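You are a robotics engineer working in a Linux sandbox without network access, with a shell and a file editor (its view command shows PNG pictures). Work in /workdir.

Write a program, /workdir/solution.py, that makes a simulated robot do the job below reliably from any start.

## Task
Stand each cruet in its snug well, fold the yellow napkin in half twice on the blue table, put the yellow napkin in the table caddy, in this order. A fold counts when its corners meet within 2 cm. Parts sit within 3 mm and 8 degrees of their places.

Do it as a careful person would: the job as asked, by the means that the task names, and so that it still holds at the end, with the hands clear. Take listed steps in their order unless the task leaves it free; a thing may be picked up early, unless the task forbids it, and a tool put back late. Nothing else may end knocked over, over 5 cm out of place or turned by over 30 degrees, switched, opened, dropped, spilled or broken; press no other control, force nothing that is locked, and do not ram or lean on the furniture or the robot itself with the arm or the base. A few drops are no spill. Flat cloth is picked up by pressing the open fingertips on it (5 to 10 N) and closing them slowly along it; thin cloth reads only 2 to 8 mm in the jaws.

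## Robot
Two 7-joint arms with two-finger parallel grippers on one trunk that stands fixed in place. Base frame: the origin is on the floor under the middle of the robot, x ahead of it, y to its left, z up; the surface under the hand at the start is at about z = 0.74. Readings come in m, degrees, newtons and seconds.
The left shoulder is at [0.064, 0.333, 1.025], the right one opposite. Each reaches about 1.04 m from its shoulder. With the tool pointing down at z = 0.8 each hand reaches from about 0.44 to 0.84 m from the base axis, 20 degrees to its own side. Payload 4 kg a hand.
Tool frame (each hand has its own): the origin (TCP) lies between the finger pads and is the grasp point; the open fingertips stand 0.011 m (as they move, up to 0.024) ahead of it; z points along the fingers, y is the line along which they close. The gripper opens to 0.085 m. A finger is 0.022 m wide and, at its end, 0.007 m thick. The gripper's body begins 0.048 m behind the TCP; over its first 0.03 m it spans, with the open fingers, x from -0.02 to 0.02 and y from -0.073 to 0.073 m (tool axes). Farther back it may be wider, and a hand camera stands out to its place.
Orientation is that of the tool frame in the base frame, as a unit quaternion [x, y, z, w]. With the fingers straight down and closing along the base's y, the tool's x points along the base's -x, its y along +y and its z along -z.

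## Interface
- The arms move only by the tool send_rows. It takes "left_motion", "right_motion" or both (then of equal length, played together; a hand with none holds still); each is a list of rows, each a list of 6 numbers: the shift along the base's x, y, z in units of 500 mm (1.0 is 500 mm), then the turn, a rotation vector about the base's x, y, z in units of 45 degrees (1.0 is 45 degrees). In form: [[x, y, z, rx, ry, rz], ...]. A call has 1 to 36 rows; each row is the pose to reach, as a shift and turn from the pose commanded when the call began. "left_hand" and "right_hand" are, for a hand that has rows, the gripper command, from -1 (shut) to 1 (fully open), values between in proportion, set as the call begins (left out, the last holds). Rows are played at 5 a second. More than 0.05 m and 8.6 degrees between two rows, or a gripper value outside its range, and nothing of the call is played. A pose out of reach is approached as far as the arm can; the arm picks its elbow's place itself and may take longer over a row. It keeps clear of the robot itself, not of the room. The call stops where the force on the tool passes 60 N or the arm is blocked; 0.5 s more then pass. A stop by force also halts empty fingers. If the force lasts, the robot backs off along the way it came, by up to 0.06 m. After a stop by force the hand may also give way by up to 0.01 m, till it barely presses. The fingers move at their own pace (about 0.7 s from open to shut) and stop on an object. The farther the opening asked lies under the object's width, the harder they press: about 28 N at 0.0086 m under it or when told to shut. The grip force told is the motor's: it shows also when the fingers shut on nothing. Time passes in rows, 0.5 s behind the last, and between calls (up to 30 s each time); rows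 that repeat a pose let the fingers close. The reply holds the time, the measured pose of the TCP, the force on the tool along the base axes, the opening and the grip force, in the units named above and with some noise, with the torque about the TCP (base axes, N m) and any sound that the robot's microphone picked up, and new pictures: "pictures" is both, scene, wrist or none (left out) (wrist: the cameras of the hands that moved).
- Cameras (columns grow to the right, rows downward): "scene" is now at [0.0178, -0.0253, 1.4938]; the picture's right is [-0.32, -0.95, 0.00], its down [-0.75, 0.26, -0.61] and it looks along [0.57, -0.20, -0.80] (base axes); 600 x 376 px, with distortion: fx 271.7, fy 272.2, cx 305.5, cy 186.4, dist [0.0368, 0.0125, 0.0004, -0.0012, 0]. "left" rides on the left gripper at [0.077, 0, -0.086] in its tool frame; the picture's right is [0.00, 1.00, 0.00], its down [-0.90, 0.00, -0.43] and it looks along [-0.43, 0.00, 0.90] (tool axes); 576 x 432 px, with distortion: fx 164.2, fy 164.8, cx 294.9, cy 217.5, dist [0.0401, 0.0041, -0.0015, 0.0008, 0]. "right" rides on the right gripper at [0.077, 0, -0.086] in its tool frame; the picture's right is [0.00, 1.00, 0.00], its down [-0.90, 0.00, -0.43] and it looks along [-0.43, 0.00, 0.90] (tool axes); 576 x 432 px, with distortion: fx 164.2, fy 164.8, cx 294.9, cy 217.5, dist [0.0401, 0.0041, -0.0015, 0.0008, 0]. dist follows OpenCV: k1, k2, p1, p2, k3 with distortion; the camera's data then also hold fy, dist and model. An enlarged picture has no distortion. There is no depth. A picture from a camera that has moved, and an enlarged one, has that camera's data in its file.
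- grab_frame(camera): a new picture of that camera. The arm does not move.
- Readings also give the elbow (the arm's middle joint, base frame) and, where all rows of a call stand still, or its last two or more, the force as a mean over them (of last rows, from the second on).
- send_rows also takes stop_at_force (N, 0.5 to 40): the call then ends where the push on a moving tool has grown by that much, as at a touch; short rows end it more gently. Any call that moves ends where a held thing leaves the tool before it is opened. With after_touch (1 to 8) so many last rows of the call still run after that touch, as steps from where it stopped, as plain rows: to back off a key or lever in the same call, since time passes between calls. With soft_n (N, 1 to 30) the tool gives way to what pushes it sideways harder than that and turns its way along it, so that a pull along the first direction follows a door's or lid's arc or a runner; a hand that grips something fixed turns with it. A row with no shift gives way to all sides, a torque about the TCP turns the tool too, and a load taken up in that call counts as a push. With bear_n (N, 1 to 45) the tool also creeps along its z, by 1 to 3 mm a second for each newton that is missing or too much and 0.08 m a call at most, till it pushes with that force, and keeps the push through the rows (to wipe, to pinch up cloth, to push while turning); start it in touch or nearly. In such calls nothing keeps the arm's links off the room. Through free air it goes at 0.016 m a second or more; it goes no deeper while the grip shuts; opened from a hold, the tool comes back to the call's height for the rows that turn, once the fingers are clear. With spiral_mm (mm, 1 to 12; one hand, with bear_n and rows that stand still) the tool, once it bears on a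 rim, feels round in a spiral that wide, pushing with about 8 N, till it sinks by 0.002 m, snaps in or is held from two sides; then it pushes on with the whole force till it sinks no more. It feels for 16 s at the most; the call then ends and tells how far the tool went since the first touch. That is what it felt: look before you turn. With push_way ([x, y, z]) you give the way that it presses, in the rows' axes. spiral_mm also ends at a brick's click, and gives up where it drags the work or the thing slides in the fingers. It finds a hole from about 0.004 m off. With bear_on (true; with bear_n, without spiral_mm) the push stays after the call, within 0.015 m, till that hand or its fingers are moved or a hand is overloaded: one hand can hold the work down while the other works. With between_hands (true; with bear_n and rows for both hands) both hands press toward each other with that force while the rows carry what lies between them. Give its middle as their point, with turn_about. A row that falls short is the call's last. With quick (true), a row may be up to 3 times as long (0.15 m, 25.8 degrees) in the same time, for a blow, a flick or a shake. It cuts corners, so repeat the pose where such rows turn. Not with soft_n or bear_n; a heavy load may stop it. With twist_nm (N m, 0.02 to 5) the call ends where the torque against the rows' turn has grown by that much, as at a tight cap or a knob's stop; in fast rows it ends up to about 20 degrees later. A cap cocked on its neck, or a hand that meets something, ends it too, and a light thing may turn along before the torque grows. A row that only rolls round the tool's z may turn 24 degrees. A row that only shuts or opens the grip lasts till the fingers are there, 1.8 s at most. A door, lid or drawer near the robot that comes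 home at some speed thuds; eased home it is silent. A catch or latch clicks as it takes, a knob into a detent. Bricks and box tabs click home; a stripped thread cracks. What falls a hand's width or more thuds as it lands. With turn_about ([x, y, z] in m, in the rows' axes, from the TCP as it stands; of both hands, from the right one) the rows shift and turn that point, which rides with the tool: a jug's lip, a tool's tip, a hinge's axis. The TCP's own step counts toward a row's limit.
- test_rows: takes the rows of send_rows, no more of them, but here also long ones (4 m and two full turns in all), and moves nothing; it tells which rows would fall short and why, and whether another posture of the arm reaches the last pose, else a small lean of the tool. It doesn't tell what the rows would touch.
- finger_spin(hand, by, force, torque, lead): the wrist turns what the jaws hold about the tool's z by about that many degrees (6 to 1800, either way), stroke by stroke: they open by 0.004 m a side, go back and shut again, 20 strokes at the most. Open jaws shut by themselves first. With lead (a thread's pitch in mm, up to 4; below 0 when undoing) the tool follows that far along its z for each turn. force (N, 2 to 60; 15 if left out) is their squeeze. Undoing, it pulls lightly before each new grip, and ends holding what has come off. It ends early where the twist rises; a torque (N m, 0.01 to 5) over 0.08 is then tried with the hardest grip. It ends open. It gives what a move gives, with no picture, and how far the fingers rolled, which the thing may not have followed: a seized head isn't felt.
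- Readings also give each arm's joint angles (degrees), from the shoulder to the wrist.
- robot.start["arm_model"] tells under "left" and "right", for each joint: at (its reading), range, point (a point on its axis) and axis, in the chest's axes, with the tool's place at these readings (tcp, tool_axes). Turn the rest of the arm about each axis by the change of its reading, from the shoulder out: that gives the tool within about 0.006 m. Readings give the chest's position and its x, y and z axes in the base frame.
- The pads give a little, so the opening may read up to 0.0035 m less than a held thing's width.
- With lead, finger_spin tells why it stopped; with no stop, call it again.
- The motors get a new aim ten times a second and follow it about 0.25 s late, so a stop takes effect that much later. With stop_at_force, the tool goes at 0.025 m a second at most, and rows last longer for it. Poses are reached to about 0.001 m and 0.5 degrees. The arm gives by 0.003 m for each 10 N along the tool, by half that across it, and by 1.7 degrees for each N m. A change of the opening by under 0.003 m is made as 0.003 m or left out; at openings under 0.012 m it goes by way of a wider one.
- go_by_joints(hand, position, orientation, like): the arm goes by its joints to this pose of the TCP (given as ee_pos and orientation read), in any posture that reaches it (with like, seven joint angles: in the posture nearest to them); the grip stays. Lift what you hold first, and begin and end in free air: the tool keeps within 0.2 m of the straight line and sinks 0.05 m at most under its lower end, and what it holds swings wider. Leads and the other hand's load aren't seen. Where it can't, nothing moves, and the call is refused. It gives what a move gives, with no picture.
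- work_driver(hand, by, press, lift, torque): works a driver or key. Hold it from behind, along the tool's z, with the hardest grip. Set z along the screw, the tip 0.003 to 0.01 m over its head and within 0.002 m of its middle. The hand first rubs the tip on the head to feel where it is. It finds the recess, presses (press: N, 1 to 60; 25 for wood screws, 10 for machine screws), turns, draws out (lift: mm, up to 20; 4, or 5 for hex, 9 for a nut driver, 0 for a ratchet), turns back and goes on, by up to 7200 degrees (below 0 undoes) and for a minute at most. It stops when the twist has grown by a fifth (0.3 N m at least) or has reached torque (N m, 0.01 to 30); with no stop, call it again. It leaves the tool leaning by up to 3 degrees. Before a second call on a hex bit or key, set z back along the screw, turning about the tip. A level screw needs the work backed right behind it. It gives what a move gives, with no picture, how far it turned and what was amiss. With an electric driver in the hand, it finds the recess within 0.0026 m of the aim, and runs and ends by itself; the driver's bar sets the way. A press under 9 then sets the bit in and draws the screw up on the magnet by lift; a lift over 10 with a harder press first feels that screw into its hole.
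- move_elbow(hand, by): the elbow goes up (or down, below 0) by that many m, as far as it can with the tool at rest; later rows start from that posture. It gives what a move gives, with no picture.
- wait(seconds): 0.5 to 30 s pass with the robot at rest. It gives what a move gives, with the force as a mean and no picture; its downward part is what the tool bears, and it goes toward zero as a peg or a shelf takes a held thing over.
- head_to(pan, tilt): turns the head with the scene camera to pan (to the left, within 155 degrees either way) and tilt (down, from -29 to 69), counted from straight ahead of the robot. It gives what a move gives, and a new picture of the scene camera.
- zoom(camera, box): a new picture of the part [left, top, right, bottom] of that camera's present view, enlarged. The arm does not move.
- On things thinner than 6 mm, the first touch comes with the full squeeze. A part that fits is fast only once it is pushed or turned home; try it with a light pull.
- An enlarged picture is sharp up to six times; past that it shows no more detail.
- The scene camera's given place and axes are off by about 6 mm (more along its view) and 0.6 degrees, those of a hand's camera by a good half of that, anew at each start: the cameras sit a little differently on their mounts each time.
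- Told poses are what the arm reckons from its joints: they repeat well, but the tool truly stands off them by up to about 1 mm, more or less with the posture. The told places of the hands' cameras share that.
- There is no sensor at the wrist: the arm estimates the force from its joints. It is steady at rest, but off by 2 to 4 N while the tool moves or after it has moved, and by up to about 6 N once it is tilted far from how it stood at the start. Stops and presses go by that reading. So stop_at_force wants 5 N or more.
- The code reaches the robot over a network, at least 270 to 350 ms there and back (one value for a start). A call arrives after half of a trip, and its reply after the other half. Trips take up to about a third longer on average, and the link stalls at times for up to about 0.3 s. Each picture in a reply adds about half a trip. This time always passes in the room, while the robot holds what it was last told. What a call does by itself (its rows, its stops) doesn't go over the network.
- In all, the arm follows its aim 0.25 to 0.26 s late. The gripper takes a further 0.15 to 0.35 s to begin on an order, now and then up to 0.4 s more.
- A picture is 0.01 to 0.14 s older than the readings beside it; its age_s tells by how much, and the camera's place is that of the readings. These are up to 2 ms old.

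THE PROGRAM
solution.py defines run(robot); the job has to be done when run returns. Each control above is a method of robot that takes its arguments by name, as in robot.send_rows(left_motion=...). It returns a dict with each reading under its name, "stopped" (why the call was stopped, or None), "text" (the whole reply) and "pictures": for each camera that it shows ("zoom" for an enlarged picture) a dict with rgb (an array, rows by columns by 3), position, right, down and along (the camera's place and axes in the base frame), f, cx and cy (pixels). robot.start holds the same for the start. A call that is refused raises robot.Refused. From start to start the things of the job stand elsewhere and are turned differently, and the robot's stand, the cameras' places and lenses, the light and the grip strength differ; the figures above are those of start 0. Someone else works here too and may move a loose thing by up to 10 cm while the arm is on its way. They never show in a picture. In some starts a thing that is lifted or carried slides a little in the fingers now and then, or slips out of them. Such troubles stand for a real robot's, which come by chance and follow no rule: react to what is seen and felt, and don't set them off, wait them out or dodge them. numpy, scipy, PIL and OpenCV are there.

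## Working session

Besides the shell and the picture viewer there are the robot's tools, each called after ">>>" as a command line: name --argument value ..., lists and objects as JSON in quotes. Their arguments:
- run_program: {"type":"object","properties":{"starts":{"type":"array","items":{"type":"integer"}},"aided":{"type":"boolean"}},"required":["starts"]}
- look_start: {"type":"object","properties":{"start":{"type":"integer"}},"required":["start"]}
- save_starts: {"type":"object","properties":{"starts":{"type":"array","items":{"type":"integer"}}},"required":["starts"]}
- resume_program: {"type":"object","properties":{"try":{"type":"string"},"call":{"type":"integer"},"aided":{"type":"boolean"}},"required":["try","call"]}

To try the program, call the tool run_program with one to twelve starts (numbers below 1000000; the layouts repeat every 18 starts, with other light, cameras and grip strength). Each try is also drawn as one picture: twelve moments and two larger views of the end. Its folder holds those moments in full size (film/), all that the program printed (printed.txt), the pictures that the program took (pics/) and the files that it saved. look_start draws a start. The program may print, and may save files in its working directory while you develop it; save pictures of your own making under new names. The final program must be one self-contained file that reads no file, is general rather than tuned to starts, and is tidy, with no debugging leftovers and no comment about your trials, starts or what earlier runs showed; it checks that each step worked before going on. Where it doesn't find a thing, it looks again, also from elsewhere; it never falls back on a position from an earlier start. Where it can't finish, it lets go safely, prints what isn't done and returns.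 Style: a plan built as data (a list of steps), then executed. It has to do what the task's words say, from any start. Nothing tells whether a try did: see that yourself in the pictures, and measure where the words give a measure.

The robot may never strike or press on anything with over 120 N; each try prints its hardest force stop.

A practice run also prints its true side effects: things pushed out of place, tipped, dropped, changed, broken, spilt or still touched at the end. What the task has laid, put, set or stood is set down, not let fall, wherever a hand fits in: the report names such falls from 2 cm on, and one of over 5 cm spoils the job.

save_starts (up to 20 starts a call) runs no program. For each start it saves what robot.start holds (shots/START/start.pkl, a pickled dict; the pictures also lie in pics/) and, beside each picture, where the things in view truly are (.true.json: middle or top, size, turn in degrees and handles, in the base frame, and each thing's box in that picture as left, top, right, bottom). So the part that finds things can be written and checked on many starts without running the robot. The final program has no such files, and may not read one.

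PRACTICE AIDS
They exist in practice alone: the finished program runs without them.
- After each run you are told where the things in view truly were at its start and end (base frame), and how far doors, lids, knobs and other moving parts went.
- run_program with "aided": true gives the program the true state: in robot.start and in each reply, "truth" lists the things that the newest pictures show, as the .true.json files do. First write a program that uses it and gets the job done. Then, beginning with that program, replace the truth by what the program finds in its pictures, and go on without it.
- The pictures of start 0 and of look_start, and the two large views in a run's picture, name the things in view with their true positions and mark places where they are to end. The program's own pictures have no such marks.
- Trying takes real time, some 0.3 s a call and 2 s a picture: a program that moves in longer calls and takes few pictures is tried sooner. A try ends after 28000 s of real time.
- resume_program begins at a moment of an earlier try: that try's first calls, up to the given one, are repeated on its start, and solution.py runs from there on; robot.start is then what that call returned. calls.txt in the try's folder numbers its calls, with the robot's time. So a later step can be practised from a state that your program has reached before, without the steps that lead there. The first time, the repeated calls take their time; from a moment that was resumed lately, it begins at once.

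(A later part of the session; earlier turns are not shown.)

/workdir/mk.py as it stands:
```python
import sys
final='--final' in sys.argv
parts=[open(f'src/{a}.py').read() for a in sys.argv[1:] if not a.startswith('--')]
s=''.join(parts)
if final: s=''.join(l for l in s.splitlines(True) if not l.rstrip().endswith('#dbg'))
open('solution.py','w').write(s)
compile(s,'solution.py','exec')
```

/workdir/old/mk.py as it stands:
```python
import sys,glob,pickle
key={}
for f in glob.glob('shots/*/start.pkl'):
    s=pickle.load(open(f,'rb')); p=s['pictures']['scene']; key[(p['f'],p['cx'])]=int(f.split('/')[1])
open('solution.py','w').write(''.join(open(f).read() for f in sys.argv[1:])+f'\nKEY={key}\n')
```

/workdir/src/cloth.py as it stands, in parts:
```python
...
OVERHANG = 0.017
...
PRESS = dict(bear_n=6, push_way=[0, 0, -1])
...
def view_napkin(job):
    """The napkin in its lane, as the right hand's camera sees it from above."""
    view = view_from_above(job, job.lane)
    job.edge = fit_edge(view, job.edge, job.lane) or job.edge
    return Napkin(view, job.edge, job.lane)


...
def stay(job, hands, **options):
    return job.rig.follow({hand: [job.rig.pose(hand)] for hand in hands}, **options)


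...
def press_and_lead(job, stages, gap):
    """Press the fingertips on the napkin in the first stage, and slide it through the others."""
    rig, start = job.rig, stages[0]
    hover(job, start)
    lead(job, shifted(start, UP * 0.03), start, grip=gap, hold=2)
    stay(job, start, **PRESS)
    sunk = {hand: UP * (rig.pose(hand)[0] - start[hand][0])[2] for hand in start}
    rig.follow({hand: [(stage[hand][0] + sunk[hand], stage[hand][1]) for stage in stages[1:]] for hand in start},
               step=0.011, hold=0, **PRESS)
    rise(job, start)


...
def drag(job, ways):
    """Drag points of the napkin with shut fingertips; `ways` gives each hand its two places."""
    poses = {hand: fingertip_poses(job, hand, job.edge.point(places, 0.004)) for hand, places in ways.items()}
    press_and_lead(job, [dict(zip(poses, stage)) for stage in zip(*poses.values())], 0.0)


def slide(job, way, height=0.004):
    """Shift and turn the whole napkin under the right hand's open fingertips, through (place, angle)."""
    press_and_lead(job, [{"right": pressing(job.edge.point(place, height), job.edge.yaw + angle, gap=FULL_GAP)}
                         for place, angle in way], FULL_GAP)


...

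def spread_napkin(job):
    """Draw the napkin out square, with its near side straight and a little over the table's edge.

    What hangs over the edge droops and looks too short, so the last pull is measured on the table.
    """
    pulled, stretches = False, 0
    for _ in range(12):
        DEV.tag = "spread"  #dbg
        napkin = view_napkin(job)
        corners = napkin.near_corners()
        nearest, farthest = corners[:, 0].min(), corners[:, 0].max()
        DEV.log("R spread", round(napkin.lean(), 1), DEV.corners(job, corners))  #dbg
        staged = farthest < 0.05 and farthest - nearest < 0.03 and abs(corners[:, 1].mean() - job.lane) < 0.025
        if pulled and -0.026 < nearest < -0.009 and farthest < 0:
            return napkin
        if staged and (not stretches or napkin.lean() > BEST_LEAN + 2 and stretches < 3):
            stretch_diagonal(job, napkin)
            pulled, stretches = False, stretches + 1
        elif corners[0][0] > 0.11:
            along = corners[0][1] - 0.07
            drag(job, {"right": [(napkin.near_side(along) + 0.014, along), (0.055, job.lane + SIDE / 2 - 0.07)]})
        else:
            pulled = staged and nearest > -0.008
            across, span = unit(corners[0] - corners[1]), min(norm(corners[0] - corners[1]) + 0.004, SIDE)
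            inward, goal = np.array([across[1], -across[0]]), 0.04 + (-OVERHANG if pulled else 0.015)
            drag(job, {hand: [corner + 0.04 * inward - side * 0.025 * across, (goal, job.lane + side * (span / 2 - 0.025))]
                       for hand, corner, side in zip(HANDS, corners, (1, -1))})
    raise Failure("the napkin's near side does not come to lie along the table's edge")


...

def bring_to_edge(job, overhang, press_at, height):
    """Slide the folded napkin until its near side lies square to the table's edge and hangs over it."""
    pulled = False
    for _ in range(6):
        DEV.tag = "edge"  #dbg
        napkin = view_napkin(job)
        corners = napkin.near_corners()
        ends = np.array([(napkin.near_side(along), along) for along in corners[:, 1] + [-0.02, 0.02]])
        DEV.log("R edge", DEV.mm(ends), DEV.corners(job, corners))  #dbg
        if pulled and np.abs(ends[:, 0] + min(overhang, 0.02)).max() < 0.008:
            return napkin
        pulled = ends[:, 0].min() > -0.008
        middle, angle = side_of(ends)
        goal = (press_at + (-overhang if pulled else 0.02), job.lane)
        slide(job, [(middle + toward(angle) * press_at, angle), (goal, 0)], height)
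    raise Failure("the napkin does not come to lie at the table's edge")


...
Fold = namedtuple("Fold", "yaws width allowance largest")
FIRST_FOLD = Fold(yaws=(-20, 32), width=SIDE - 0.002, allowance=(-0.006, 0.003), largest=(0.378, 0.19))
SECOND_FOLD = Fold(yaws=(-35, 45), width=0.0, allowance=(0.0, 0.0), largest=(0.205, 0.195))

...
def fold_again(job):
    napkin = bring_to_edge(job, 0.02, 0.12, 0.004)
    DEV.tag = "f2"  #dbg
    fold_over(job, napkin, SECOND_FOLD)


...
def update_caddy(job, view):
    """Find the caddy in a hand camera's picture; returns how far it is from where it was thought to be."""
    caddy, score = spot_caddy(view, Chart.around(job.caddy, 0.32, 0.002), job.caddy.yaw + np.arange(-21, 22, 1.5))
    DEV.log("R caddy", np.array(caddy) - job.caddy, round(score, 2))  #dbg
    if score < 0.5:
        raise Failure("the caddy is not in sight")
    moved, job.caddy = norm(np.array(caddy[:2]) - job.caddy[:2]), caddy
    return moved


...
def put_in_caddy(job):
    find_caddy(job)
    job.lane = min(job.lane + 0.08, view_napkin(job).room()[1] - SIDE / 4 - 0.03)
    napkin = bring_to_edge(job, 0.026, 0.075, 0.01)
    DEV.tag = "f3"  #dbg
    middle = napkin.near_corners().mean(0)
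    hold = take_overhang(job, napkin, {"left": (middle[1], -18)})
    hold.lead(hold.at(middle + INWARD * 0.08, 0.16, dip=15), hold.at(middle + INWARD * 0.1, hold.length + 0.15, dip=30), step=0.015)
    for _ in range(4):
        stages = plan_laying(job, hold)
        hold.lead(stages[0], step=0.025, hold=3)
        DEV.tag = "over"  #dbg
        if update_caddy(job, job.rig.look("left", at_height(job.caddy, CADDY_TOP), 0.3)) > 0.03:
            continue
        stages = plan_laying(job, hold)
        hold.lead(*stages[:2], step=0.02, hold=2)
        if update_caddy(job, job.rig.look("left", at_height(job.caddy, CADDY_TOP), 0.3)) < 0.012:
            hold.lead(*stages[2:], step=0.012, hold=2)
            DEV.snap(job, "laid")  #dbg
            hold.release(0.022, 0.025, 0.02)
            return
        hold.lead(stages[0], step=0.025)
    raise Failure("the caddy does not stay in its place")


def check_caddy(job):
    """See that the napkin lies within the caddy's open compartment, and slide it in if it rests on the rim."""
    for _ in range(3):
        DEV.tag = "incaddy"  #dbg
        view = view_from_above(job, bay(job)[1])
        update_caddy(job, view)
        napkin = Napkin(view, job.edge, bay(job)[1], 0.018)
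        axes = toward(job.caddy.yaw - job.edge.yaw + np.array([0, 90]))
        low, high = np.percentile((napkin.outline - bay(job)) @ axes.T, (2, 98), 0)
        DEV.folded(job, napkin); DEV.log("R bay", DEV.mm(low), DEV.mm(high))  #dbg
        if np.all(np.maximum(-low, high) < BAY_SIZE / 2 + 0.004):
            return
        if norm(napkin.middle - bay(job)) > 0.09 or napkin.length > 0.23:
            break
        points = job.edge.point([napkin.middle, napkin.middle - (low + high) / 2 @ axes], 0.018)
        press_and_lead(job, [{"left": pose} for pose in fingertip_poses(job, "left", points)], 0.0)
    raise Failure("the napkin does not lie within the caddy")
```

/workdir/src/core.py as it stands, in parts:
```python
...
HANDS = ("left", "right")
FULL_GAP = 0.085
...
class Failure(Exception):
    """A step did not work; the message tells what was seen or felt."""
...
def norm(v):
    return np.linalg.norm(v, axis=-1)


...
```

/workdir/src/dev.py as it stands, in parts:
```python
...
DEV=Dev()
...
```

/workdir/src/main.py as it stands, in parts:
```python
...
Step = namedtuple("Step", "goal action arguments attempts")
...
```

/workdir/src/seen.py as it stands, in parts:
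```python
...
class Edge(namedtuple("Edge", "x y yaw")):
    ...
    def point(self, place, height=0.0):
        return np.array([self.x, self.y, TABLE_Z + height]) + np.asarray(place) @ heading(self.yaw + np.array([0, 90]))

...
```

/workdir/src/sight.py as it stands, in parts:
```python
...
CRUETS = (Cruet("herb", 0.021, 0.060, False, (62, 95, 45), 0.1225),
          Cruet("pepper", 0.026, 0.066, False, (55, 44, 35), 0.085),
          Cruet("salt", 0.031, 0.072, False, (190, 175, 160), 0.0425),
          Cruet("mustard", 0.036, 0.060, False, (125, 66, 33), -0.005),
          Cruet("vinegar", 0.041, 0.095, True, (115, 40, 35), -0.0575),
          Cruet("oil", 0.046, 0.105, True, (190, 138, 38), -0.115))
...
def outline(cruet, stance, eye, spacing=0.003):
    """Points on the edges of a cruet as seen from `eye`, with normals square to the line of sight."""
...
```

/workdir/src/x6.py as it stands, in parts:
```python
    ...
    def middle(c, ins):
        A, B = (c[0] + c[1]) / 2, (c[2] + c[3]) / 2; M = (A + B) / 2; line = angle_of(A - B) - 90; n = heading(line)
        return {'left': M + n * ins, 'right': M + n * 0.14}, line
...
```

```bash
cd /workdir && cat src/sight.py src/seen.py
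```

```text
# ---------------------------------------------------------------- edges

def tones(view):
    """The picture on a square-root scale, where edges in light and in shade weigh alike."""
    return cv2.GaussianBlur(np.sqrt(view.rgb.astype(np.float32) + 8), (0, 0), 0.9)


def find_edges(view, image, points, normals, span):
    """Search along each normal for an edge: any change of colour, or in one channel a darkening.

    Returns the pixels found, the normals in the picture scaled to metres, and which are clear.
    """
    steps = np.linspace(-span, span, 41)
    lines = view.pixels(points[:, None] + normals[:, None] * steps[:, None])
    across = (lines[:, -1] - lines[:, 0]) / (2 * span)
    slope = np.gradient(sample(image, lines), axis=1)
    slope = (norm(slope) if slope.ndim == 3 else -slope) / (norm(across)[:, None] * (steps[1] - steps[0]))
    slope = ndimage.gaussian_filter1d(slope, 1.0, axis=1)
    best = (slope * (1 - 0.5 * (steps / span) ** 2)).argmax(1)
    rows = np.arange(len(points))
    clear = view.inside(lines).all(1) & (slope[rows, best] > 0.12) & (best > 1) & (best < len(steps) - 2)
    tangent = view.pixels(points + 1e-4 * np.cross(normals, unit(points - view.origin))) - view.pixels(points)
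    square = unit(tangent[:, ::-1] * [1, -1])
    return lines[rows, best], square * norm(points - view.origin)[:, None] / view.focal, clear


def settle(misses, start, expected, spread):
    """Robust least squares on edge distances, with the result expected within `spread`."""
    def weighted(x):
        d = misses(x) / 0.0004
        return np.r_[d / (1 + d * d / 2) ** 0.35, (x - expected) / spread]
    return least_squares(weighted, start, x_scale=spread, max_nfev=25).x


# ---------------------------------------------------------------- the cruets

Cruet = namedtuple("Cruet", "name diameter height necked colour well")
CRUETS = (Cruet("herb", 0.021, 0.060, False, (62, 95, 45), 0.1225),
          Cruet("pepper", 0.026, 0.066, False, (55, 44, 35), 0.085),
          Cruet("salt", 0.031, 0.072, False, (190, 175, 160), 0.0425),
          Cruet("mustard", 0.036, 0.060, False, (125, 66, 33), -0.005),
          Cruet("vinegar", 0.041, 0.095, True, (115, 40, 35), -0.0575),
          Cruet("oil", 0.046, 0.105, True, (190, 138, 38), -0.115))
STEEL, CORK = (185, 183, 182), (210, 155, 95)
Stance = namedtuple("Stance", "foot axis")


def profile(cruet):
    """Radius and height of the corners of a cruet's side, from the foot up."""
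    r, h = cruet.diameter / 2, cruet.height
    top = [(r, h - 0.052), (0.008, h - 0.030), (0.008, h - 0.004), (0.0045, h)] if cruet.necked else [(r, h - 0.005), (0.003, h)]
    return np.array([(0, 0), (r, 0), *top, (0, h)])


def outline(cruet, stance, eye, spacing=0.003):
    """Points on the edges of a cruet as seen from `eye`, with normals square to the line of sight."""
    to_eye = eye - stance.foot
    rise = to_eye @ stance.axis
    ahead = unit(to_eye - rise * stance.axis + 1e-9)
    aside, away = np.cross(stance.axis, ahead), to_eye @ ahead
    corners = profile(cruet)
    faces = unit(np.diff(corners, axis=0)[:, ::-1] * [1, -1])
    marks = []
    for low, high, (out, up) in zip(corners[1:-2], corners[2:-1], faces[1:-1]):
        for r, h in np.linspace(low, high, int(norm(high - low) / spacing) + 2)[1:-1]:
            cosine = (r - up / out * (rise - h)) / max(away, 1e-6)
            if abs(cosine) < 1:
                marks += [(r, h, side * np.arccos(cosine), out, up) for side in (1, -1)]
    for i, ((r, h), below, above) in enumerate(zip(corners[1:-1], faces[:-1], faces[1:])):
        if below[0] * above[1] - below[1] * above[0] <= 0:
            continue
        for angle in np.linspace(-np.pi, np.pi, int(2 * np.pi * r / spacing), endpoint=False):
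            sight = np.array([away * np.cos(angle) - r, rise - h])
            cap_rim = i == 1 and not cruet.necked and above @ sight > 0
            if cap_rim or (below @ sight) * (above @ sight) < 0:
                marks.append((r, h, angle, *unit(sight[::-1] * [1, -1])))
    r, h, angle, out, up = np.array(marks).T[..., None]
    radial = np.cos(angle) * ahead + np.sin(angle) * aside
    return stance.foot + r * radial + h * stance.axis, out * radial + up * stance.axis


def edge_field(view):
    """Edge direction as a doubled angle, its length near 1 on clear edges and near 0 elsewhere."""
    image = tones(view)
    dx, dy = (cv2.Sobel(image, -1, *order, scale=1 / 8) for order in ((1, 0), (0, 1)))
    xx, yy, xy = (cv2.GaussianBlur((a * b).sum(-1), (0, 0), 0.8) for a, b in ((dx, dx), (dy, dy), (dx, dy)))
    return np.dstack([xx - yy, 2 * xy]) / (xx + yy + 0.3 ** 2)[..., None]


def outline_scores(view, field, cruet, stance, shifts):
    """How well the outline lies on edges of the picture, for each shift of the cruet."""
    points, normals = outline(cruet, stance, view.origin, 0.005)
    along = view.pixels(points + 1e-4 * np.cross(normals, unit(points - view.origin))) - view.pixels(points)
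    angle = 2 * np.arctan2(along[:, 0], -along[:, 1])
    pixels = view.pixels(points + shifts[:, None])
    agree = (sample(field, pixels) * np.stack([np.cos(angle), np.sin(angle)], -1)).sum(-1)
    return np.where(view.inside(pixels), agree, 0).mean(1)


def likeness(rgb, colour):
    """1 where a colour is met, falling toward 0 with a different tint or a very different brightness."""
    seen, wanted = rgb.astype(float) + 8, np.array(colour) + 8.0
    tint = seen / seen.sum(-1, keepdims=True) - wanted / wanted.sum()
    return np.exp(-(norm(tint) / 0.09) ** 2 - (np.log(seen.max(-1) / wanted.max()) / 0.8) ** 2)


def colour_scores(view, cruet, stance, shifts):
    """How well body and stopper show their colours, for each shift of the cruet."""
    to_eye = view.origin - stance.foot
    ahead = unit(to_eye - (to_eye @ stance.axis) * stance.axis + 1e-9)
    around = Rotation.from_rotvec(np.radians([-35, 0, 35])[:, None] * stance.axis).apply(ahead)
    r, h = cruet.diameter / 2, cruet.height
    body = [(r, 0.03), (0.7 * r, h - 0.042)] if cruet.necked else [(r, 0.015), (r, 0.033)]
    stopper = [(0.007, h - 0.004)] if cruet.necked else [(0.8 * r, h - 0.004)]
    scores = []
    for marks, colour in ((body, cruet.colour), (stopper, CORK if cruet.necked else STEEL)):
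        points = np.vstack([stance.foot + around * out + stance.axis * up for out, up in marks])
        pixels = view.pixels(points + shifts[:, None])
        scores.append((likeness(sample(view.rgb, pixels), colour) * view.inside(pixels)).mean(1))
    return 0.6 * scores[0] + 0.4 * scores[1]


def match_scores(views, fields, cruet, stance, shifts):
    return np.mean([outline_scores(view, field, cruet, stance, shifts) + 0.5 * colour_scores(view, cruet, stance, shifts)
                    for view, field in zip(views, fields)], 0)


def spot_cruet(views, cruet, chart, z, axes=(UP,), count=4):
    """The best matches on the chart for a cruet with its foot at height z, as (score, stance)."""
    views = [view.coarse(at_height(chart.xy.mean((0, 1)), z), 0.0009) for view in views]
    fields, block, matches = [edge_field(view) for view in views], int(0.07 / chart.cell), []
    bare = np.all([blueness(chart.draw(view, z + 0.02)[0]) > 0.1 for view in views], 0)
    for axis in axes:
        scores = np.zeros(bare.shape)
        for i, j in np.ndindex(*(-(-np.array(bare.shape) // block))):
            part = np.s_[i * block:(i + 1) * block, j * block:(j + 1) * block]
            if bare[part].all():
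                continue
            middle = chart.xy[part].mean((0, 1))
            shifts = np.pad((chart.xy[part] - middle).reshape(-1, 2), ((0, 0), (0, 1)))
            stance = Stance(at_height(middle, z), axis)
            scores[part] = match_scores(views, fields, cruet, stance, shifts).reshape(scores[part].shape)
        peaks = np.argwhere((scores == ndimage.maximum_filter(scores, int(0.02 / chart.cell))) & (scores > 0.3))
        matches += [(scores[tuple(index)], Stance(chart.place(index, z), axis)) for index in peaks]
    return sorted(matches, key=lambda match: -match[0])[:count]


def fit_cruet(views, cruet, stance, shift_spread, lean_spread, spans=(0.003, 0.002, 0.001)):
    """Move a cruet's outline onto the edges in the views; returns its stance and the share matched."""
    views = [view.coarse(stance.foot, 0.0004) for view in views]
    images, pivot = [tones(view) for view in views], cruet.height / 2
    middle, sideways = stance.foot + stance.axis * pivot, np.linalg.svd(stance.axis[None])[2][1:]
    spread = np.r_[shift_spread, np.radians([lean_spread, lean_spread])]

    def carried(x, points):
        return middle + x[:3] + Rotation.from_rotvec(x[3:] @ sideways).apply(points - middle)

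    def stance_at(x):
        foot, above = carried(x, np.array([stance.foot, stance.foot + stance.axis]))
        return Stance(foot, above - foot)

    x = np.zeros(5)
    for span in spans:
        found, total = [], 0
        for view, image in zip(views, images):
            points, normals = outline(cruet, stance_at(x), view.origin, 0.002)
            pixels, squares, clear = find_edges(view, image, points, normals, span)
            rest = middle + Rotation.from_rotvec(-x[3:] @ sideways).apply(points - middle - x[:3])
            found.append((view, rest[clear], pixels[clear], squares[clear]))
            total += len(points)

        def misses(x):
            return np.concatenate([((view.pixels(carried(x, rest)) - pixels) * squares).sum(1)
                                   for view, rest, pixels, squares in found if len(rest)] + [[1.0]])
        x = settle(misses, x, np.zeros(5), spread)
    return stance_at(x), float(np.sum(np.abs(misses(x)) < 0.0005)) / total


# ---------------------------------------------------------------- the caddy

CADDY_SIDE, CADDY_TOP, CADDY_FLOOR = 0.30, 0.767, 0.747
WELL_ROW, WELL_LIP = 0.114, 0.0053


class Caddy(namedtuple("Caddy", "x y yaw")):
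    """The caddy's middle, and the direction of its row of wells from the widest to the narrowest."""

    def point(self, along, across, z):
        along, across = np.asarray(along, float)[..., None], np.asarray(across, float)[..., None]
        return np.array([self.x, self.y, z]) + along * heading(self.yaw) + across * heading(self.yaw + 90)

    def well(self, cruet):
        return self.point(cruet.well, WELL_ROW, CADDY_FLOOR)

    def lips(self, cruets):
        """Points on the outer edge of the steel lips of these cruets' wells, with their normals."""
        normals = heading(self.yaw + np.arange(0, 360, 6))
        points = [at_height(self.well(c), CADDY_TOP) + normals * (c.diameter / 2 + WELL_LIP) for c in cruets]
        return np.vstack(points), np.tile(normals, (len(cruets), 1))


class Chart:
    """A level grid over the table, rows along x and columns along y."""

    def __init__(self, low, high, cell):
        self.low, self.cell = np.array(low[:2], float), cell
        self.xy = np.stack(np.meshgrid(*(np.arange(a, b, cell) for a, b in zip(low[:2], high[:2])), indexing="ij"), -1)

    @classmethod
    def around(cls, point, radius, cell):
        return cls(np.array(point[:2]) - radius, np.array(point[:2]) + radius, cell)

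    def draw(self, view, z, image=None):
        """The picture laid on the plane at height z, and where it has anything to show."""
        pixels = view.pixels(np.dstack([self.xy, np.full(self.xy.shape[:2], z)]))
        return sample(view.rgb if image is None else image, pixels), view.inside(pixels)

    def place(self, index, z):
        return at_height(self.low + np.array(index) * self.cell, z)


def blueness(rgb):
    """Above 0 on the table top, well below 0 on wood, cork and the napkin's yellow."""
    rgb = rgb.astype(np.float32)
    return (rgb[..., 2] - rgb[..., 0]) / (rgb[..., 2] + rgb[..., 0] + 20)


def steel(view):
    return tones(view).min(-1)


def spot_caddy(view, chart, yaws):
    """The best match for a wooden square on blue with a row of steel rings along one side."""
    rgb, seen = chart.draw(view, CADDY_TOP)
    wood = np.clip(-blueness(rgb) * 6, -1, 1) * seen
    bright = chart.draw(view, CADDY_TOP, steel(view))[0]
    thin = np.clip(bright - cv2.GaussianBlur(bright, (0, 0), 0.004 / chart.cell), -2, 2) * seen
    cells = int(0.24 / chart.cell)
    offsets = np.stack(np.mgrid[-cells:cells + 1, -cells:cells + 1], -1) * chart.cell
    best = (-np.inf, None)
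    for yaw in yaws:
        along, across = offsets @ heading(yaw)[:2], offsets @ heading(yaw + 90)[:2]
        edge = np.maximum(np.abs(along), np.abs(across)) - CADDY_SIDE / 2
        square = np.where(np.abs(edge) < 0.015, -np.sign(edge), 0)
        rings = sum(np.exp(-((np.hypot(along - c.well, across - WELL_ROW) - c.diameter / 2 - 0.003) / 0.002) ** 2) for c in CRUETS)
        score = sum(cv2.filter2D(image.astype(np.float32), -1, kernel / np.abs(kernel).sum(), borderType=cv2.BORDER_CONSTANT)
                    for image, kernel in ((wood, square), (thin, rings)))
        index = np.unravel_index(score.argmax(), score.shape)
        best = max(best, (score[index], Caddy(*chart.place(index, 0)[:2], float(yaw))))
    return best[1], best[0]


def fit_caddy(views, caddy, cruets, with_camera=False, spans=(0.004, 0.0025, 0.0015, 0.001)):
    """Move the wells' lips onto their edges in the views, if asked together with the camera's error.

    Returns the caddy, that error and the share of the edges matched in the worst view.
    """
    images = [steel(view) for view in views]
    start = x = np.r_[caddy, np.zeros(6)]
    spread = np.r_[0.01, 0.01, 3.0, np.array([0.002] * 3 + [0.003] * 3) * (1 if with_camera else 1e-4)]
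    for span in spans:
        points, normals = Caddy(*x[:3]).lips(cruets)
        found = [find_edges(view.corrected(x[3:]), image, points, normals, span) for view, image in zip(views, images)]

        def by_view(x):
            lips = Caddy(*x[:3]).lips(cruets)[0]
            return [((view.corrected(x[3:]).pixels(lips) - pixels) * squares).sum(1)[clear]
                    for view, (pixels, squares, clear) in zip(views, found)]
        x = settle(lambda x: np.concatenate(by_view(x)), x, start, spread)
    shares = [np.sum(np.abs(d) < 0.0005) / max(view.inside(view.pixels(points)).sum(), 40) for view, d in zip(views, by_view(x))]
    return Caddy(*x[:3]), x[3:], float(min(shares))


def spot_table(view):
    """The outline of the largest blue area at the height of the table, or None."""
    chart = Chart((0.1, -1.3), (1.5, 1.3), 0.005)
    rgb, seen = chart.draw(view, TABLE_Z)
    blue = (blueness(rgb) > 0.1) & seen
    blue &= rgb[..., 2] > 0.45 * np.median(rgb[..., 2][blue]) if blue.any() else False
    labels, count = ndimage.label(ndimage.binary_opening(blue, iterations=2))
    sizes = np.bincount(labels.ravel())[1:] * chart.cell ** 2
    if not count or sizes.max() < 0.15:
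        return None
    return cv2.convexHull(chart.xy[labels == 1 + sizes.argmax()].astype(np.float32))[:, 0]


# ---------------------------------------------------------------- the table's edge and the napkin

SIDE = 0.34
INWARD, ALONG = np.eye(2)


def toward(angle):
    return heading(angle)[..., :2]


class Edge(namedtuple("Edge", "x y yaw")):
    """The table's near edge. A place is a pair: inward from the edge, and along it to the left."""

    def point(self, place, height=0.0):
        return np.array([self.x, self.y, TABLE_Z + height]) + np.asarray(place) @ heading(self.yaw + np.array([0, 90]))

    def place(self, point):
        return (point[..., :2] - [self.x, self.y]) @ toward(self.yaw + np.array([0, 90])).T

    def chart(self, middle, cell=0.001):
        """A chart whose cells are places, reaching a little beyond the edge."""
        chart = Chart((-0.06, middle - 0.4), (0.5, middle + 0.4), cell)
        chart.places, chart.xy = chart.xy, self.point(chart.xy)[..., :2]
        return chart


def side_of(corners):
    """The middle of the side from the left to the right corner, and the angle of its inward normal."""
    return corners.mean(0), angle_of(corners[0] - corners[1]) - 90


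def near_edge(table):
    """The side of the table's outline that faces the robot."""
    corners = cv2.boxPoints(cv2.minAreaRect(table)).astype(float)
    sides = (corners + np.roll(corners, 1, 0)) / 2
    inward = max(unit(corners.mean(0) - sides), key=lambda way: way @ corners.mean(0))
    return Edge(*(inward * (table @ inward).min()), angle_of(inward))


def fit_edge(view, edge, middle):
    """The straight line at which the blue ends, near a guess of it; None if too little of it shows."""
    chart = edge.chart(middle)
    rgb, seen = (part[:100] for part in chart.draw(view, TABLE_Z))
    blue = cv2.GaussianBlur(rgb.astype(np.float32), (0, 0), 1.0) @ np.float32([-1, 0, 1])
    if not seen[-1].any():
        return None
    blue = blue > 0.5 * np.percentile(blue[-1][seen[-1]], 85)
    first = ndimage.minimum_filter1d(blue, 9, axis=0, origin=-4).argmax(0)
    columns = np.flatnonzero((first > 3) & seen[first - 4, np.arange(len(first))])
    inward, along = chart.places[first[columns], columns].T
    lines = [(start, slope) for start in np.arange(-0.04, 0.03, 0.001) for slope in np.arange(-0.06, 0.061, 0.004)]
    on_line = max((np.abs(inward - start - slope * (along - middle)) < 0.0012 for start, slope in lines), key=np.sum)
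    if on_line.sum() < 120:
        return None
    slope, start = np.polyfit(along[on_line], inward[on_line] - chart.cell / 2, 1)
    return Edge(*edge.point((start, 0))[:2], edge.yaw - np.degrees(np.arctan(slope)))


def disc(radius):
    size = 2 * int(round(radius)) + 1
    return cv2.getStructuringElement(cv2.MORPH_ELLIPSE, (size, size))


def largest(mask, weights=None):
    labels, count = ndimage.label(mask)
    sizes = np.bincount(labels.ravel(), None if weights is None else weights.ravel())[1:]
    return labels == 1 + sizes.argmax() if count else mask


def napkin_mask(rgb, seen, on_table, cell):
    """Where a chart shows the napkin: its colours lie between its own white and its yellow."""
    rgb = cv2.GaussianBlur(rgb.astype(np.float32), (0, 0), 0.7) + 6
    green, blue = rgb[..., 1] / rgb[..., 0], rgb[..., 2] / rgb[..., 0]
    near = disc(0.012 / cell)
    yellow = seen & on_table & (green > 0.72) & (green - blue > 0.25)
    pale = seen & on_table & (np.abs(green - 1) < 0.14) & (np.abs(blue - green) < 0.16) & (rgb[..., 0] > 70)
    checks = largest((cv2.dilate(yellow.astype(np.uint8), near) & cv2.dilate(pale.astype(np.uint8), near)) > 0)
    if (checks & pale).sum() * cell ** 2 < 0.001:
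        return np.zeros_like(seen)
    tone = rgb / np.median(rgb[checks & pale], 0)
    green, blue = tone[..., 1] / tone[..., 0], tone[..., 2] / tone[..., 0]
    redder = np.interp(blue, (0.25, 1.0), (0.82, 1.0)) - green
    mask = seen & (redder < 0.07) & (blue < 1.22) & (tone[..., 0] > np.where(on_table, 0.15, 0.72))
    mask = cv2.morphologyEx(mask.astype(np.uint8), cv2.MORPH_OPEN, disc(0.003 / cell))
    mask = largest(mask, (checks & yellow).astype(float)).astype(np.uint8)
    return ndimage.binary_fill_holes(cv2.morphologyEx(mask, cv2.MORPH_CLOSE, disc(0.012 / cell)))


class Napkin:
    """The napkin as a picture shows it from above, in places from the table's edge."""

    def __init__(self, view, edge, middle, height=0.002, depth=1.0):
        self.chart = chart = edge.chart(middle)
        self.rgb, self.seen = chart.draw(view, TABLE_Z + height)
        inward = chart.places[..., 0]
        self.mask = napkin_mask(self.rgb, self.seen & (inward < depth), inward > 0.002, chart.cell)
        self.area = self.mask.sum() * chart.cell ** 2
        DEV.napkin(self)  #dbg
        if self.area < 0.006:
            raise Failure("the napkin is not in sight")
        contour = max(cv2.findContours(self.mask.astype(np.uint8), cv2.RETR_EXTERNAL, cv2.CHAIN_APPROX_NONE)[0], key=len)
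        self.outline = chart.places[contour[:, 0, 1], contour[:, 0, 0]]
        self.middle = chart.places[self.mask].mean(0)
        _, size, angle = cv2.minAreaRect(self.outline.astype(np.float32))
        self.length, self.width = max(size), min(size)
        self.angle = angle if size[0] > size[1] else angle - 90

    def corner(self, angle):
        """The corner that points toward `angle`, where straight lines through its two sides cross."""
        tip = self.outline[(self.outline @ toward(angle)).argmax()]
        around, normals, offsets = self.outline - tip, [], []
        for side in (90, -90):
            points = around[(norm(around) > 0.01) & (norm(around) < 0.06) & (around @ toward(angle + side) > 0)]
            if len(points) < 10:
                return tip
            dx, dy, x, y = cv2.fitLine(np.float32(points * 1000), cv2.DIST_HUBER, 1.0, 0.01, 0.01).ravel()
            normals.append((-dy, dx))
            offsets.append((y * dx - x * dy) / 1000)
        crossing = np.linalg.lstsq(normals, offsets, rcond=None)[0]
        return tip + crossing if norm(crossing) < 0.02 else tip

    def near_corners(self):
        """The left and the right end of the side that faces the robot."""
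        square = (self.angle + 45) % 90 - 45
        return np.array([self.corner(square + 135), self.corner(square - 135)])

    def lean(self):
        """By how many degrees the left and right sides lean to the left of square with the near side."""
        middle, angle = side_of(self.near_corners())
        depth, aside = toward(angle + np.array([0, 90])) @ (self.outline - middle).T
        sides = [(depth > 0.02) & (depth < 0.22) & (side * aside > 0.1) for side in (1, -1)]
        slopes = [np.polyfit(depth[side], aside[side], 1)[0] for side in sides if side.sum() > 20]
        return float(np.degrees(np.arctan(np.mean(slopes)))) if slopes else 0.0

    def near_side(self, along):
        """How far inward the napkin begins, over a finger's width at this place along the edge."""
        columns = (np.abs(self.chart.places[0, :, 1] - along) < 0.01) & self.mask.any(0)
        return float(np.median(self.chart.places[self.mask[:, columns].argmax(0), 0, 0])) if columns.any() else 1.0

    def room(self):
        """From where to where along the edge the table is bare around the napkin, over the napkin's side."""
        inward, along = self.chart.places[..., 0], self.chart.places[0, :, 1]
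        taken = self.seen & (blueness(self.rgb) < 0) & (inward > 0.01) & (inward < SIDE + 0.02)
        taken &= cv2.dilate(self.mask.astype(np.uint8), disc(5)) == 0
        taken = along[cv2.morphologyEx(taken.astype(np.uint8), cv2.MORPH_OPEN, disc(5)).any(0)]
        taken = taken[np.abs(taken - self.middle[1]) > 0.08]
        return taken[taken < self.middle[1]].max(initial=along[0]), taken[taken > self.middle[1]].min(initial=along[-1])
```

```bash
cd /workdir && cat lib.py mv.py nv.py lg.py src/x10.py | head -120; ls runs | tail -30; ls runs/029_start7 | head -20
```

```text
import sys,glob,os
def load(*parts):
    g={}
    for p in parts: exec(compile(open(f'/workdir/src/{p}.py').read(),f'/workdir/src/{p}.py','exec'),g)
    g['DEV'].f=open(os.devnull,'w')
    sys._getframe(1).f_globals.update({k:v for k,v in g.items() if not k.startswith('__')})
    return g
import sys,glob,re,pickle,cv2,numpy as np
# usage: mv.py runglob tagregex W cols
fs=[f for d in sorted(glob.glob(f'runs/{sys.argv[1]}'),key=lambda d:(d[:8],int(re.findall(r'start(\d+)',d)[0]))) for f in sorted(glob.glob(d+'/v*.pkl')) if re.search(sys.argv[2],f.split('/')[-1][:-4])]
W=int(sys.argv[3]); cols=int(sys.argv[4]); H=W*3//4; rows=[]
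for f in fs:
    im=cv2.imdecode(pickle.load(open(f,'rb'))['pic']['rgb'],1); s=min(W/im.shape[1],H/im.shape[0]); im=cv2.resize(im,None,fx=s,fy=s,interpolation=cv2.INTER_AREA)
    o=np.zeros((H,W,3),np.uint8); o[:im.shape[0],:im.shape[1]]=im[:H,:W]
    cv2.putText(o,f.split('start')[1][:-4],(3,12),0,0.42,(0,0,255),1); rows.append(o)
while len(rows)%cols: rows.append(rows[0]*0)
cv2.imwrite('my/a.png',np.vstack([np.hstack(rows[i:i+cols]) for i in range(0,len(rows),cols)])); print(len(fs))
import sys,glob,re,cv2,numpy as np
# usage: nv.py runglob tagregex W cols  (napkin charts)
fs=[f for d in sorted(glob.glob(f'runs/{sys.argv[1]}'),key=lambda d:(d[:8],int(re.findall(r'start(\d+)',d)[0]))) for f in sorted(glob.glob(d+'/n*.jpg')) if re.search(sys.argv[2],f.split('/')[-1][:-4])]
W=int(sys.argv[3]); cols=int(sys.argv[4]); rows=[]
for f in fs:
    im=cv2.imread(f)[80:,130:-130]; im=cv2.resize(im,(W,W*8//9),interpolation=cv2.INTER_AREA); cv2.putText(im,f.split('start')[1][:-4],(3,12),0,0.42,(0,255,0),1); rows.append(im)
while len(rows)%cols: rows.append(rows[0]*0)
cv2.imwrite('my/a.png',np.vstack([np.hstack(rows[i:i+cols]) for i in range(0,len(rows),cols)])); print(len(fs))
import sys,re,glob
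# lg.py run pattern before after
L=open(glob.glob(f'runs/{sys.argv[1]}/log.txt')[0]).read().split('\n')
b,a=int(sys.argv[3]),int(sys.argv[4]); last=-1
for i,l in enumerate(L):
    if re.search(sys.argv[2],l):
        for j in range(max(i-b,last+1),min(len(L),i+a+1)):
            s=L[j].replace('send_rows ','').replace("'",'').replace('right_hand','rh').replace('left_hand','lh').replace('stopped in row','row').replace('the force on the tool changed by as much as was asked','force')
            s=re.sub(r'(\d\.\d{4})\d+',r'\1',s); s=re.sub(r'; the commanded pose.*','',s)
            if len(sys.argv)<6: s=re.sub(r' q \[[^\]]*\]','',s)
            print(s[:210]); last=j
def carry_in(job, napkin, mode):
    c = napkin.near_corners(); m = c.mean(0)
    grips = [{'left': (m[1], -15)}, {'left': (c[0][1] - 0.03, -25)}, {'left': (c[0][1] - 0.02, -35), 'right': (c[1][1] + 0.02, 45)}][mode]
    hold = take_overhang(job, napkin, grips, 0.07, 0.006)
    mid = job.edge.place(job.caddy.point(0, -0.034, 0))
    hold.lead(hold.at(m, 0.05), hold.at(m + INWARD * 0.08, 0.16, dip=15), hold.at(m + INWARD * 0.1, 0.23, dip=30), step=0.015)
    hold.lead(hold.at(mid + INWARD * 0.055, 0.23, 0, 30), step=0.025, hold=4); DEV.snap(job, 'hang')
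    hold.lead(hold.at(mid + INWARD * 0.055, 0.175, 0, 30), hold.at(mid + INWARD * 0.02, 0.145, 0, 25), hold.at(mid - INWARD * 0.05, 0.07, 0, 15), hold.at(mid - INWARD * 0.075, 0.04, 0, 15), step=0.012, hold=2)
    DEV.snap(job, 'laid'); hold.release(0.022, 0.03)
    view_napkin(job, mid[1], 0.012); print('caddy', spread(own(job)), mm(own(job) - own(job)[3]))
def trial(robot):
    job = Job(robot); DEV.truth(robot.start)
    find_table(job); measure_wells(job)
    n = spread_napkin(job); DEV.tag = 'f1'; print('lean', round(n.lean(), 1), 'lane', mm(job.lane))
    fold_over(job, n, (-20, 32), 0.023, 0.05, 0.009, SIDE - 0.002); DEV.tag = 'f1done'
    n = view_napkin(job); c = own(job); print('fold1', mm(c[1] - c[0]), mm(c[2] - c[3]), mm([n.length, n.width]))
    turn_strip(job, n, -90); DEV.tag = 'turned'
    n = bring_to_edge(job, 0.02, 0.12); c = own(job); print('turned', mm(c[1] - c[0]), mm(c[2] - c[3])); DEV.tag = 'f2'
    fold_over(job, n, (-35, 45), 0.022, 0.07, 0.010); DEV.tag = 'f2done'
    n = view_napkin(job); print('fold2', spread(own(job)), mm(own(job) - own(job)[3]), mm([n.length, n.width])); DEV.tag = 'f2over'
def run(robot):
    try: trial(robot)
    except Failure as e: print('FAILED', e)
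027_start0
027_start18
027_start36
027_start54
027_start72
027_start90
028_start0
028_start1
028_start10
028_start11
028_start15
028_start17
028_start2
028_start3
028_start4
028_start5
028_start6
028_start8
029_start1
029_start10
029_start12
029_start13
029_start14
029_start15
029_start16
029_start2
029_start6
029_start7
029_start8
029_start9
calls.txt
film
film.png
log.txt
pics
printed.txt
solution.py
v004_room.pkl
v006_table.pkl
v007_table.pkl
v010_wells.pkl
v014_wells.pkl
v018_wells.pkl
v022_wells.pkl
v025_table.pkl
v027_survey.pkl
v029_survey.pkl
v031_survey.pkl
v034_herb_hover.pkl
v036_herb_near.pkl
```

```bash
cd /workdir && for s in 1 2 6 8 10 13 15; do echo == $s; grep -E "^R (spread|taken|FAIL|fold)" runs/029_start$s/log.txt | sed -E 's/true.*//' | cut -c1-110 | head -14; done | head -120
```

```text
== 1
R spread 0.1 [[202, -195], [67, -484]] 
R spread 4.7 [[86, -138], [0, -447]] 
R spread 1.3 [[19, -147], [-10, -471]] 
R spread -6.3 [[24, -158], [24, -488]] 
R spread -5.9 [[-14, -148], [-15, -479]] 
R taken [0.0016, 0.0016] [[-14, -148], [-15, -479]] 
R fold [349, 169] c1-c0 [4, -4, 1] c2-c3 [0, -10, 3]
R taken [0.0019, 0.0019] [[-18, -229], [-24, -392]] 
R fold [181, 176] c1-c0 [13, 1, 0] c2-c3 [-8, 0, 3] c3-c0 [22, 4, 1] spread 22
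R taken [0.0029] [[-24, -159], [-14, -330]] 
R fold [274, 203] c1-c0 [43, -66, -3] c2-c3 [-5, 2, 3]
== 2
R spread 0.1 [[116, -309], [60, -624]] 
R spread 1.1 [[74, -228], [-18, -546]] 
R spread -0.4 [[20, -232], [6, -563]] 
R spread -5.8 [[22, -238], [34, -570]] 
R spread -5.4 [[-15, -232], [-14, -567]] 
R taken [0.0016, 0.0016] [[-15, -232], [-14, -567]] 
R fold [356, 170] c1-c0 [-3, -4, 0] c2-c3 [-6, -6, 1]
R taken [0.002, 0.002] [[-16, -314], [-25, -481]] 
R fold [179, 177] c1-c0 [12, 1, 0] c2-c3 [-3, 6, 1] c3-c0 [19, -2, 2] spread 19
R taken [0.0023] [[-17, -234], [-16, -405]] 
R fold [184, 172] c1-c0 [84, -53, 0] c2-c3 [0, 7, 0] c3-c0 [30, 4, 1] spread 99
== 6
R spread -0.1 [[173, -172], [87, -479]] 
R spread 10.5 [[68, -142], [14, -466]] 
R spread 4.8 [[17, -152], [12, -478]] 
R spread -6.3 [[25, -162], [49, -492]] 
R spread -5.6 [[-16, -148], [-15, -483]] 
R taken [0.0016, 0.0016] [[-16, -148], [-15, -483]] 
R fold [351, 171] c1-c0 [6, -4, 1] c2-c3 [-3, -5, 2]
R taken [0.0019, 0.0019] [[-16, -231], [-23, -397]] 
R fold [179, 175] c1-c0 [13, 1, 0] c2-c3 [-3, 3, 2] c3-c0 [16, 2, 1] spread 16
R taken [0.0032] [[-25, -159], [-20, -332]] 
R fold [180, 170] c1-c0 [14, 2, 0] c2-c3 [-1, 4, 2] c3-c0 [19, 4, 1] spread 20
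== 8
R spread -12.8 [[137, -241], [80, -704]] 
R spread 1.1 [[71, -127], [8, -449]] 
R spread -3.2 [[16, -135], [10, -464]] 
R spread -5.4 [[17, -137], [24, -482]] 
R spread -6.5 [[-14, -131], [-6, -465]] 
R taken [0.0016, 0.0] [[-14, -131], [-6, -465]] 
R FAIL fold the napkin in half the napkin's side was not caught
R spread -8.5 [[-22, -131], [-2, -465]] 
R spread -1.6 [[-16, -134], [-3, -473]] 
R spread -3.9 [[-17, -131], [-3, -468]] 
R spread -4.6 [[-14, -136], [11, -473]] 
R spread -3.8 [[-9, -136], [12, -474]] 
R spread -3.8 [[-9, -137], [12, -473]] 
R spread -3.7 [[-10, -138], [11, -474]] 
== 10
R spread 1.7 [[125, -281], [113, -603]] 
R spread -2.9 [[77, -176], [2, -500]] 
R spread -7.9 [[21, -181], [12, -513]] 
R spread -0.9 [[20, -186], [29, -527]] 
R spread -2.8 [[26, -191], [41, -528]] 
R spread -3.9 [[-16, -182], [-10, -523]] 
R taken [0.0016, 0.0016] [[-16, -182], [-10, -523]] 
R fold [354, 171] c1-c0 [-1, -2, 0] c2-c3 [-1, 1, 0]
R taken [0.0021, 0.0023] [[-21, -262], [-24, -433]] 
R fold [179, 175] c1-c0 [8, -3, 0] c2-c3 [-3, 13, 1] c3-c0 [19, -13, 5] spread 24
R taken [0.0023] [[-18, -205], [-15, -374]] 
R fold [172, 157] c1-c0 [37, -2, 0] c2-c3 [4, 4, -2] c3-c0 [26, 38, 2] spread 52
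== 13
R FAIL stand cruet 6 of 6 in its well the oil cruet is not seen in its well
R FAIL stand cruet 6 of 6 in its well the oil cruet is not seen in its well
R spread -0.7 [[189, -226], [100, -528]] 
R spread 5.2 [[79, -130], [-18, -442]] 
R spread 2.2 [[18, -133], [-8, -462]] 
R spread -7.1 [[25, -147], [32, -473]] 
R spread -6.2 [[-13, -136], [-15, -466]] 
R taken [0.0015, 0.0015] [[-13, -136], [-15, -466]] 
R fold [350, 170] c1-c0 [5, -4, 1] c2-c3 [-3, -7, 2]
R taken [0.0021, 0.0021] [[-18, -217], [-22, -380]] 
R fold [178, 175] c1-c0 [13, 0, 0] c2-c3 [-5, 2, 3] c3-c0 [18, 1, 1] spread 18
R taken [0.0033] [[-25, -141], [-21, -312]] 
R fold [188, 159] c1-c0 [37, -56, -1] c2-c3 [-1, 4, 0] c3-c0 [27, 29, 0] spread 90
== 15
R spread -0.4 [[173, -182], [87, -488]] 
R spread 9.5 [[76, -120], [-18, -437]] 
R spread -3.0 [[32, -121], [9, -455]] 
R spread -6.5 [[39, -132], [43, -465]] 
R spread -5.8 [[-14, -129], [-15, -463]] 
R taken [0.0018, 0.0018] [[-14, -129], [-15, -463]] 
R fold [352, 171] c1-c0 [6, -5, 1] c2-c3 [-2, -5, 1]
R taken [0.0021, 0.0021] [[-15, -213], [-23, -378]] 
R fold [179, 175] c1-c0 [10, -2, 0] c2-c3 [-3, 4, 1] c3-c0 [17, 0, 2] spread 17
R taken [0.0032] [[-24, -133], [-23, -305]] 
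R FAIL put the napkin in the caddy the caddy is not in sight
R taken [0.0024] [[-21, -123], [-18, -293]] 
R fold [175, 172] c1-c0 [13, -3, -2] c2-c3 [-1, -1, 1] c3-c0 [-1, 32, -1] spread 38
```

```bash
cd /workdir && cp src/cloth.py src/cloth_v2.py && python - <<'E'
import re
s=open('src/cloth.py').read()
def rep(a,b):
    global s
    assert s.count(a)==1,(s.count(a),a)
    s=s.replace(a,b)
rep("    stay(job, start, **PRESS)\n","    stay(job, start, hold=4, **PRESS)\n")
rep("def slide(job, way, height=0.004):","def slide(job, way):")
rep("job.edge.point(place, height), job.edge.yaw + angle, gap=FULL_GAP)}","job.edge.point(place, 0.004), job.edge.yaw + angle, gap=FULL_GAP)}")
rep("""        if pulled and -0.026 < nearest < -0.009 and farthest < 0:
            return napkin
        if staged and""","""        if pulled and nearest > -0.026 and farthest < -0.007:
            return napkin
        if nearest + farthest < -0.01:
            draw_back(job, napkin)
            pulled, overhang = False, OVERHANG - 0.003
        elif staged and""")
rep("    pulled, stretches = False, 0\n","    pulled, stretches, overhang = False, 0, OVERHANG\n")
rep("0.04 + (-OVERHANG if pulled else 0.015)","0.04 + (-overhang if pulled else 0.015)")
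rep('''def spread_napkin(job):''','''def draw_back(job, napkin):
    """Draw what hangs over the edge back onto the table; cloth can be pulled but not pushed."""
    depth = min(0.24, napkin.outline[:, 0].max() - 0.07)
    row = napkin.outline[np.abs(napkin.outline[:, 0] - depth) < 0.02, 1]
    drag(job, {hand: [(depth, along), (depth + 0.045, along)] for hand, along in zip(HANDS, (row.max() - 0.04, row.min() + 0.04))})


def spread_napkin(job):''')
rep("def bring_to_edge(job, overhang, press_at, height):",'''def turn_crease_near(job):
    """Turn the twice folded napkin half round, so that it can be taken by the crease that holds all its layers."""
    DEV.tag = "turn2"  #dbg
    napkin = view_napkin(job)
    angle, goal = (napkin.angle + 45) % 90 + 45, np.array([0.13, napkin.middle[1]])
    slide(job, [(napkin.middle + (goal - napkin.middle) * min(1, 4 * share), angle + (-90 - angle) * share)
                for share in np.linspace(0, 1, 7)])


def bring_to_edge(job, overhang, press_at):''')
rep("(goal, 0)], height)","(goal, 0)])")
rep("allowance=(-0.006, 0.003)","allowance=(-0.006, 0.010)")
rep("allowance=(0.0, 0.0)","allowance=(-0.012, 0.0)")
rep("bring_to_edge(job, 0.02, 0.12, 0.004)","bring_to_edge(job, 0.02, 0.12)")
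rep("bring_to_edge(job, 0.026, 0.075, 0.01)","bring_to_edge(job, 0.026, 0.075)")
rep("    if score < 0.5:\n        raise Failure(\"the caddy is not in sight\")\n    moved, job.caddy = norm(np.array(caddy[:2]) - job.caddy[:2]), caddy\n",
    "    moved = norm(np.array(caddy[:2]) - job.caddy[:2])\n    if score < (0.3 if moved < 0.01 else 0.45):\n        raise Failure(\"the caddy is not in sight\")\n    job.caddy = caddy\n")
rep("napkin.middle - (low + high) / 2 @ axes], 0.018)","napkin.middle - (low + high) / 2 @ axes], 0.011)")
open('src/cloth.py','w').write(s)
E
cat > src/x11.py <<'E'


def fake_seated(job):
    job.stances = {c: None for c in CRUETS}; job.seated = set(CRUETS)
def build_plan():
    return [Step("table", find_table, (), 2), Step("wells", measure_wells, (), 3), Step("fake", fake_seated, (), 1),
        Step("find the napkin", find_napkin, (), 3),
        Step("fold the napkin in half", fold_once, (), 4),
        Step("check the first fold", check_fold, (FIRST_FOLD,), 2),
        Step("turn the folded napkin", turn_strip, (), 3),
        Step("fold the napkin in half again", fold_again, (), 4),
        Step("check the second fold", check_fold, (SECOND_FOLD,), 2),
        Step("turn", turn_crease_near, (), 2),
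        Step("check turn", check_fold, (SECOND_FOLD,), 2),
        Step("put the napkin in the caddy", put_in_caddy, (), 4),
        Step("check the napkin in the caddy", check_caddy, (), 2)]
E
python mk.py core dev sight seen cruets cloth main x11
```

```text
(no output)
```

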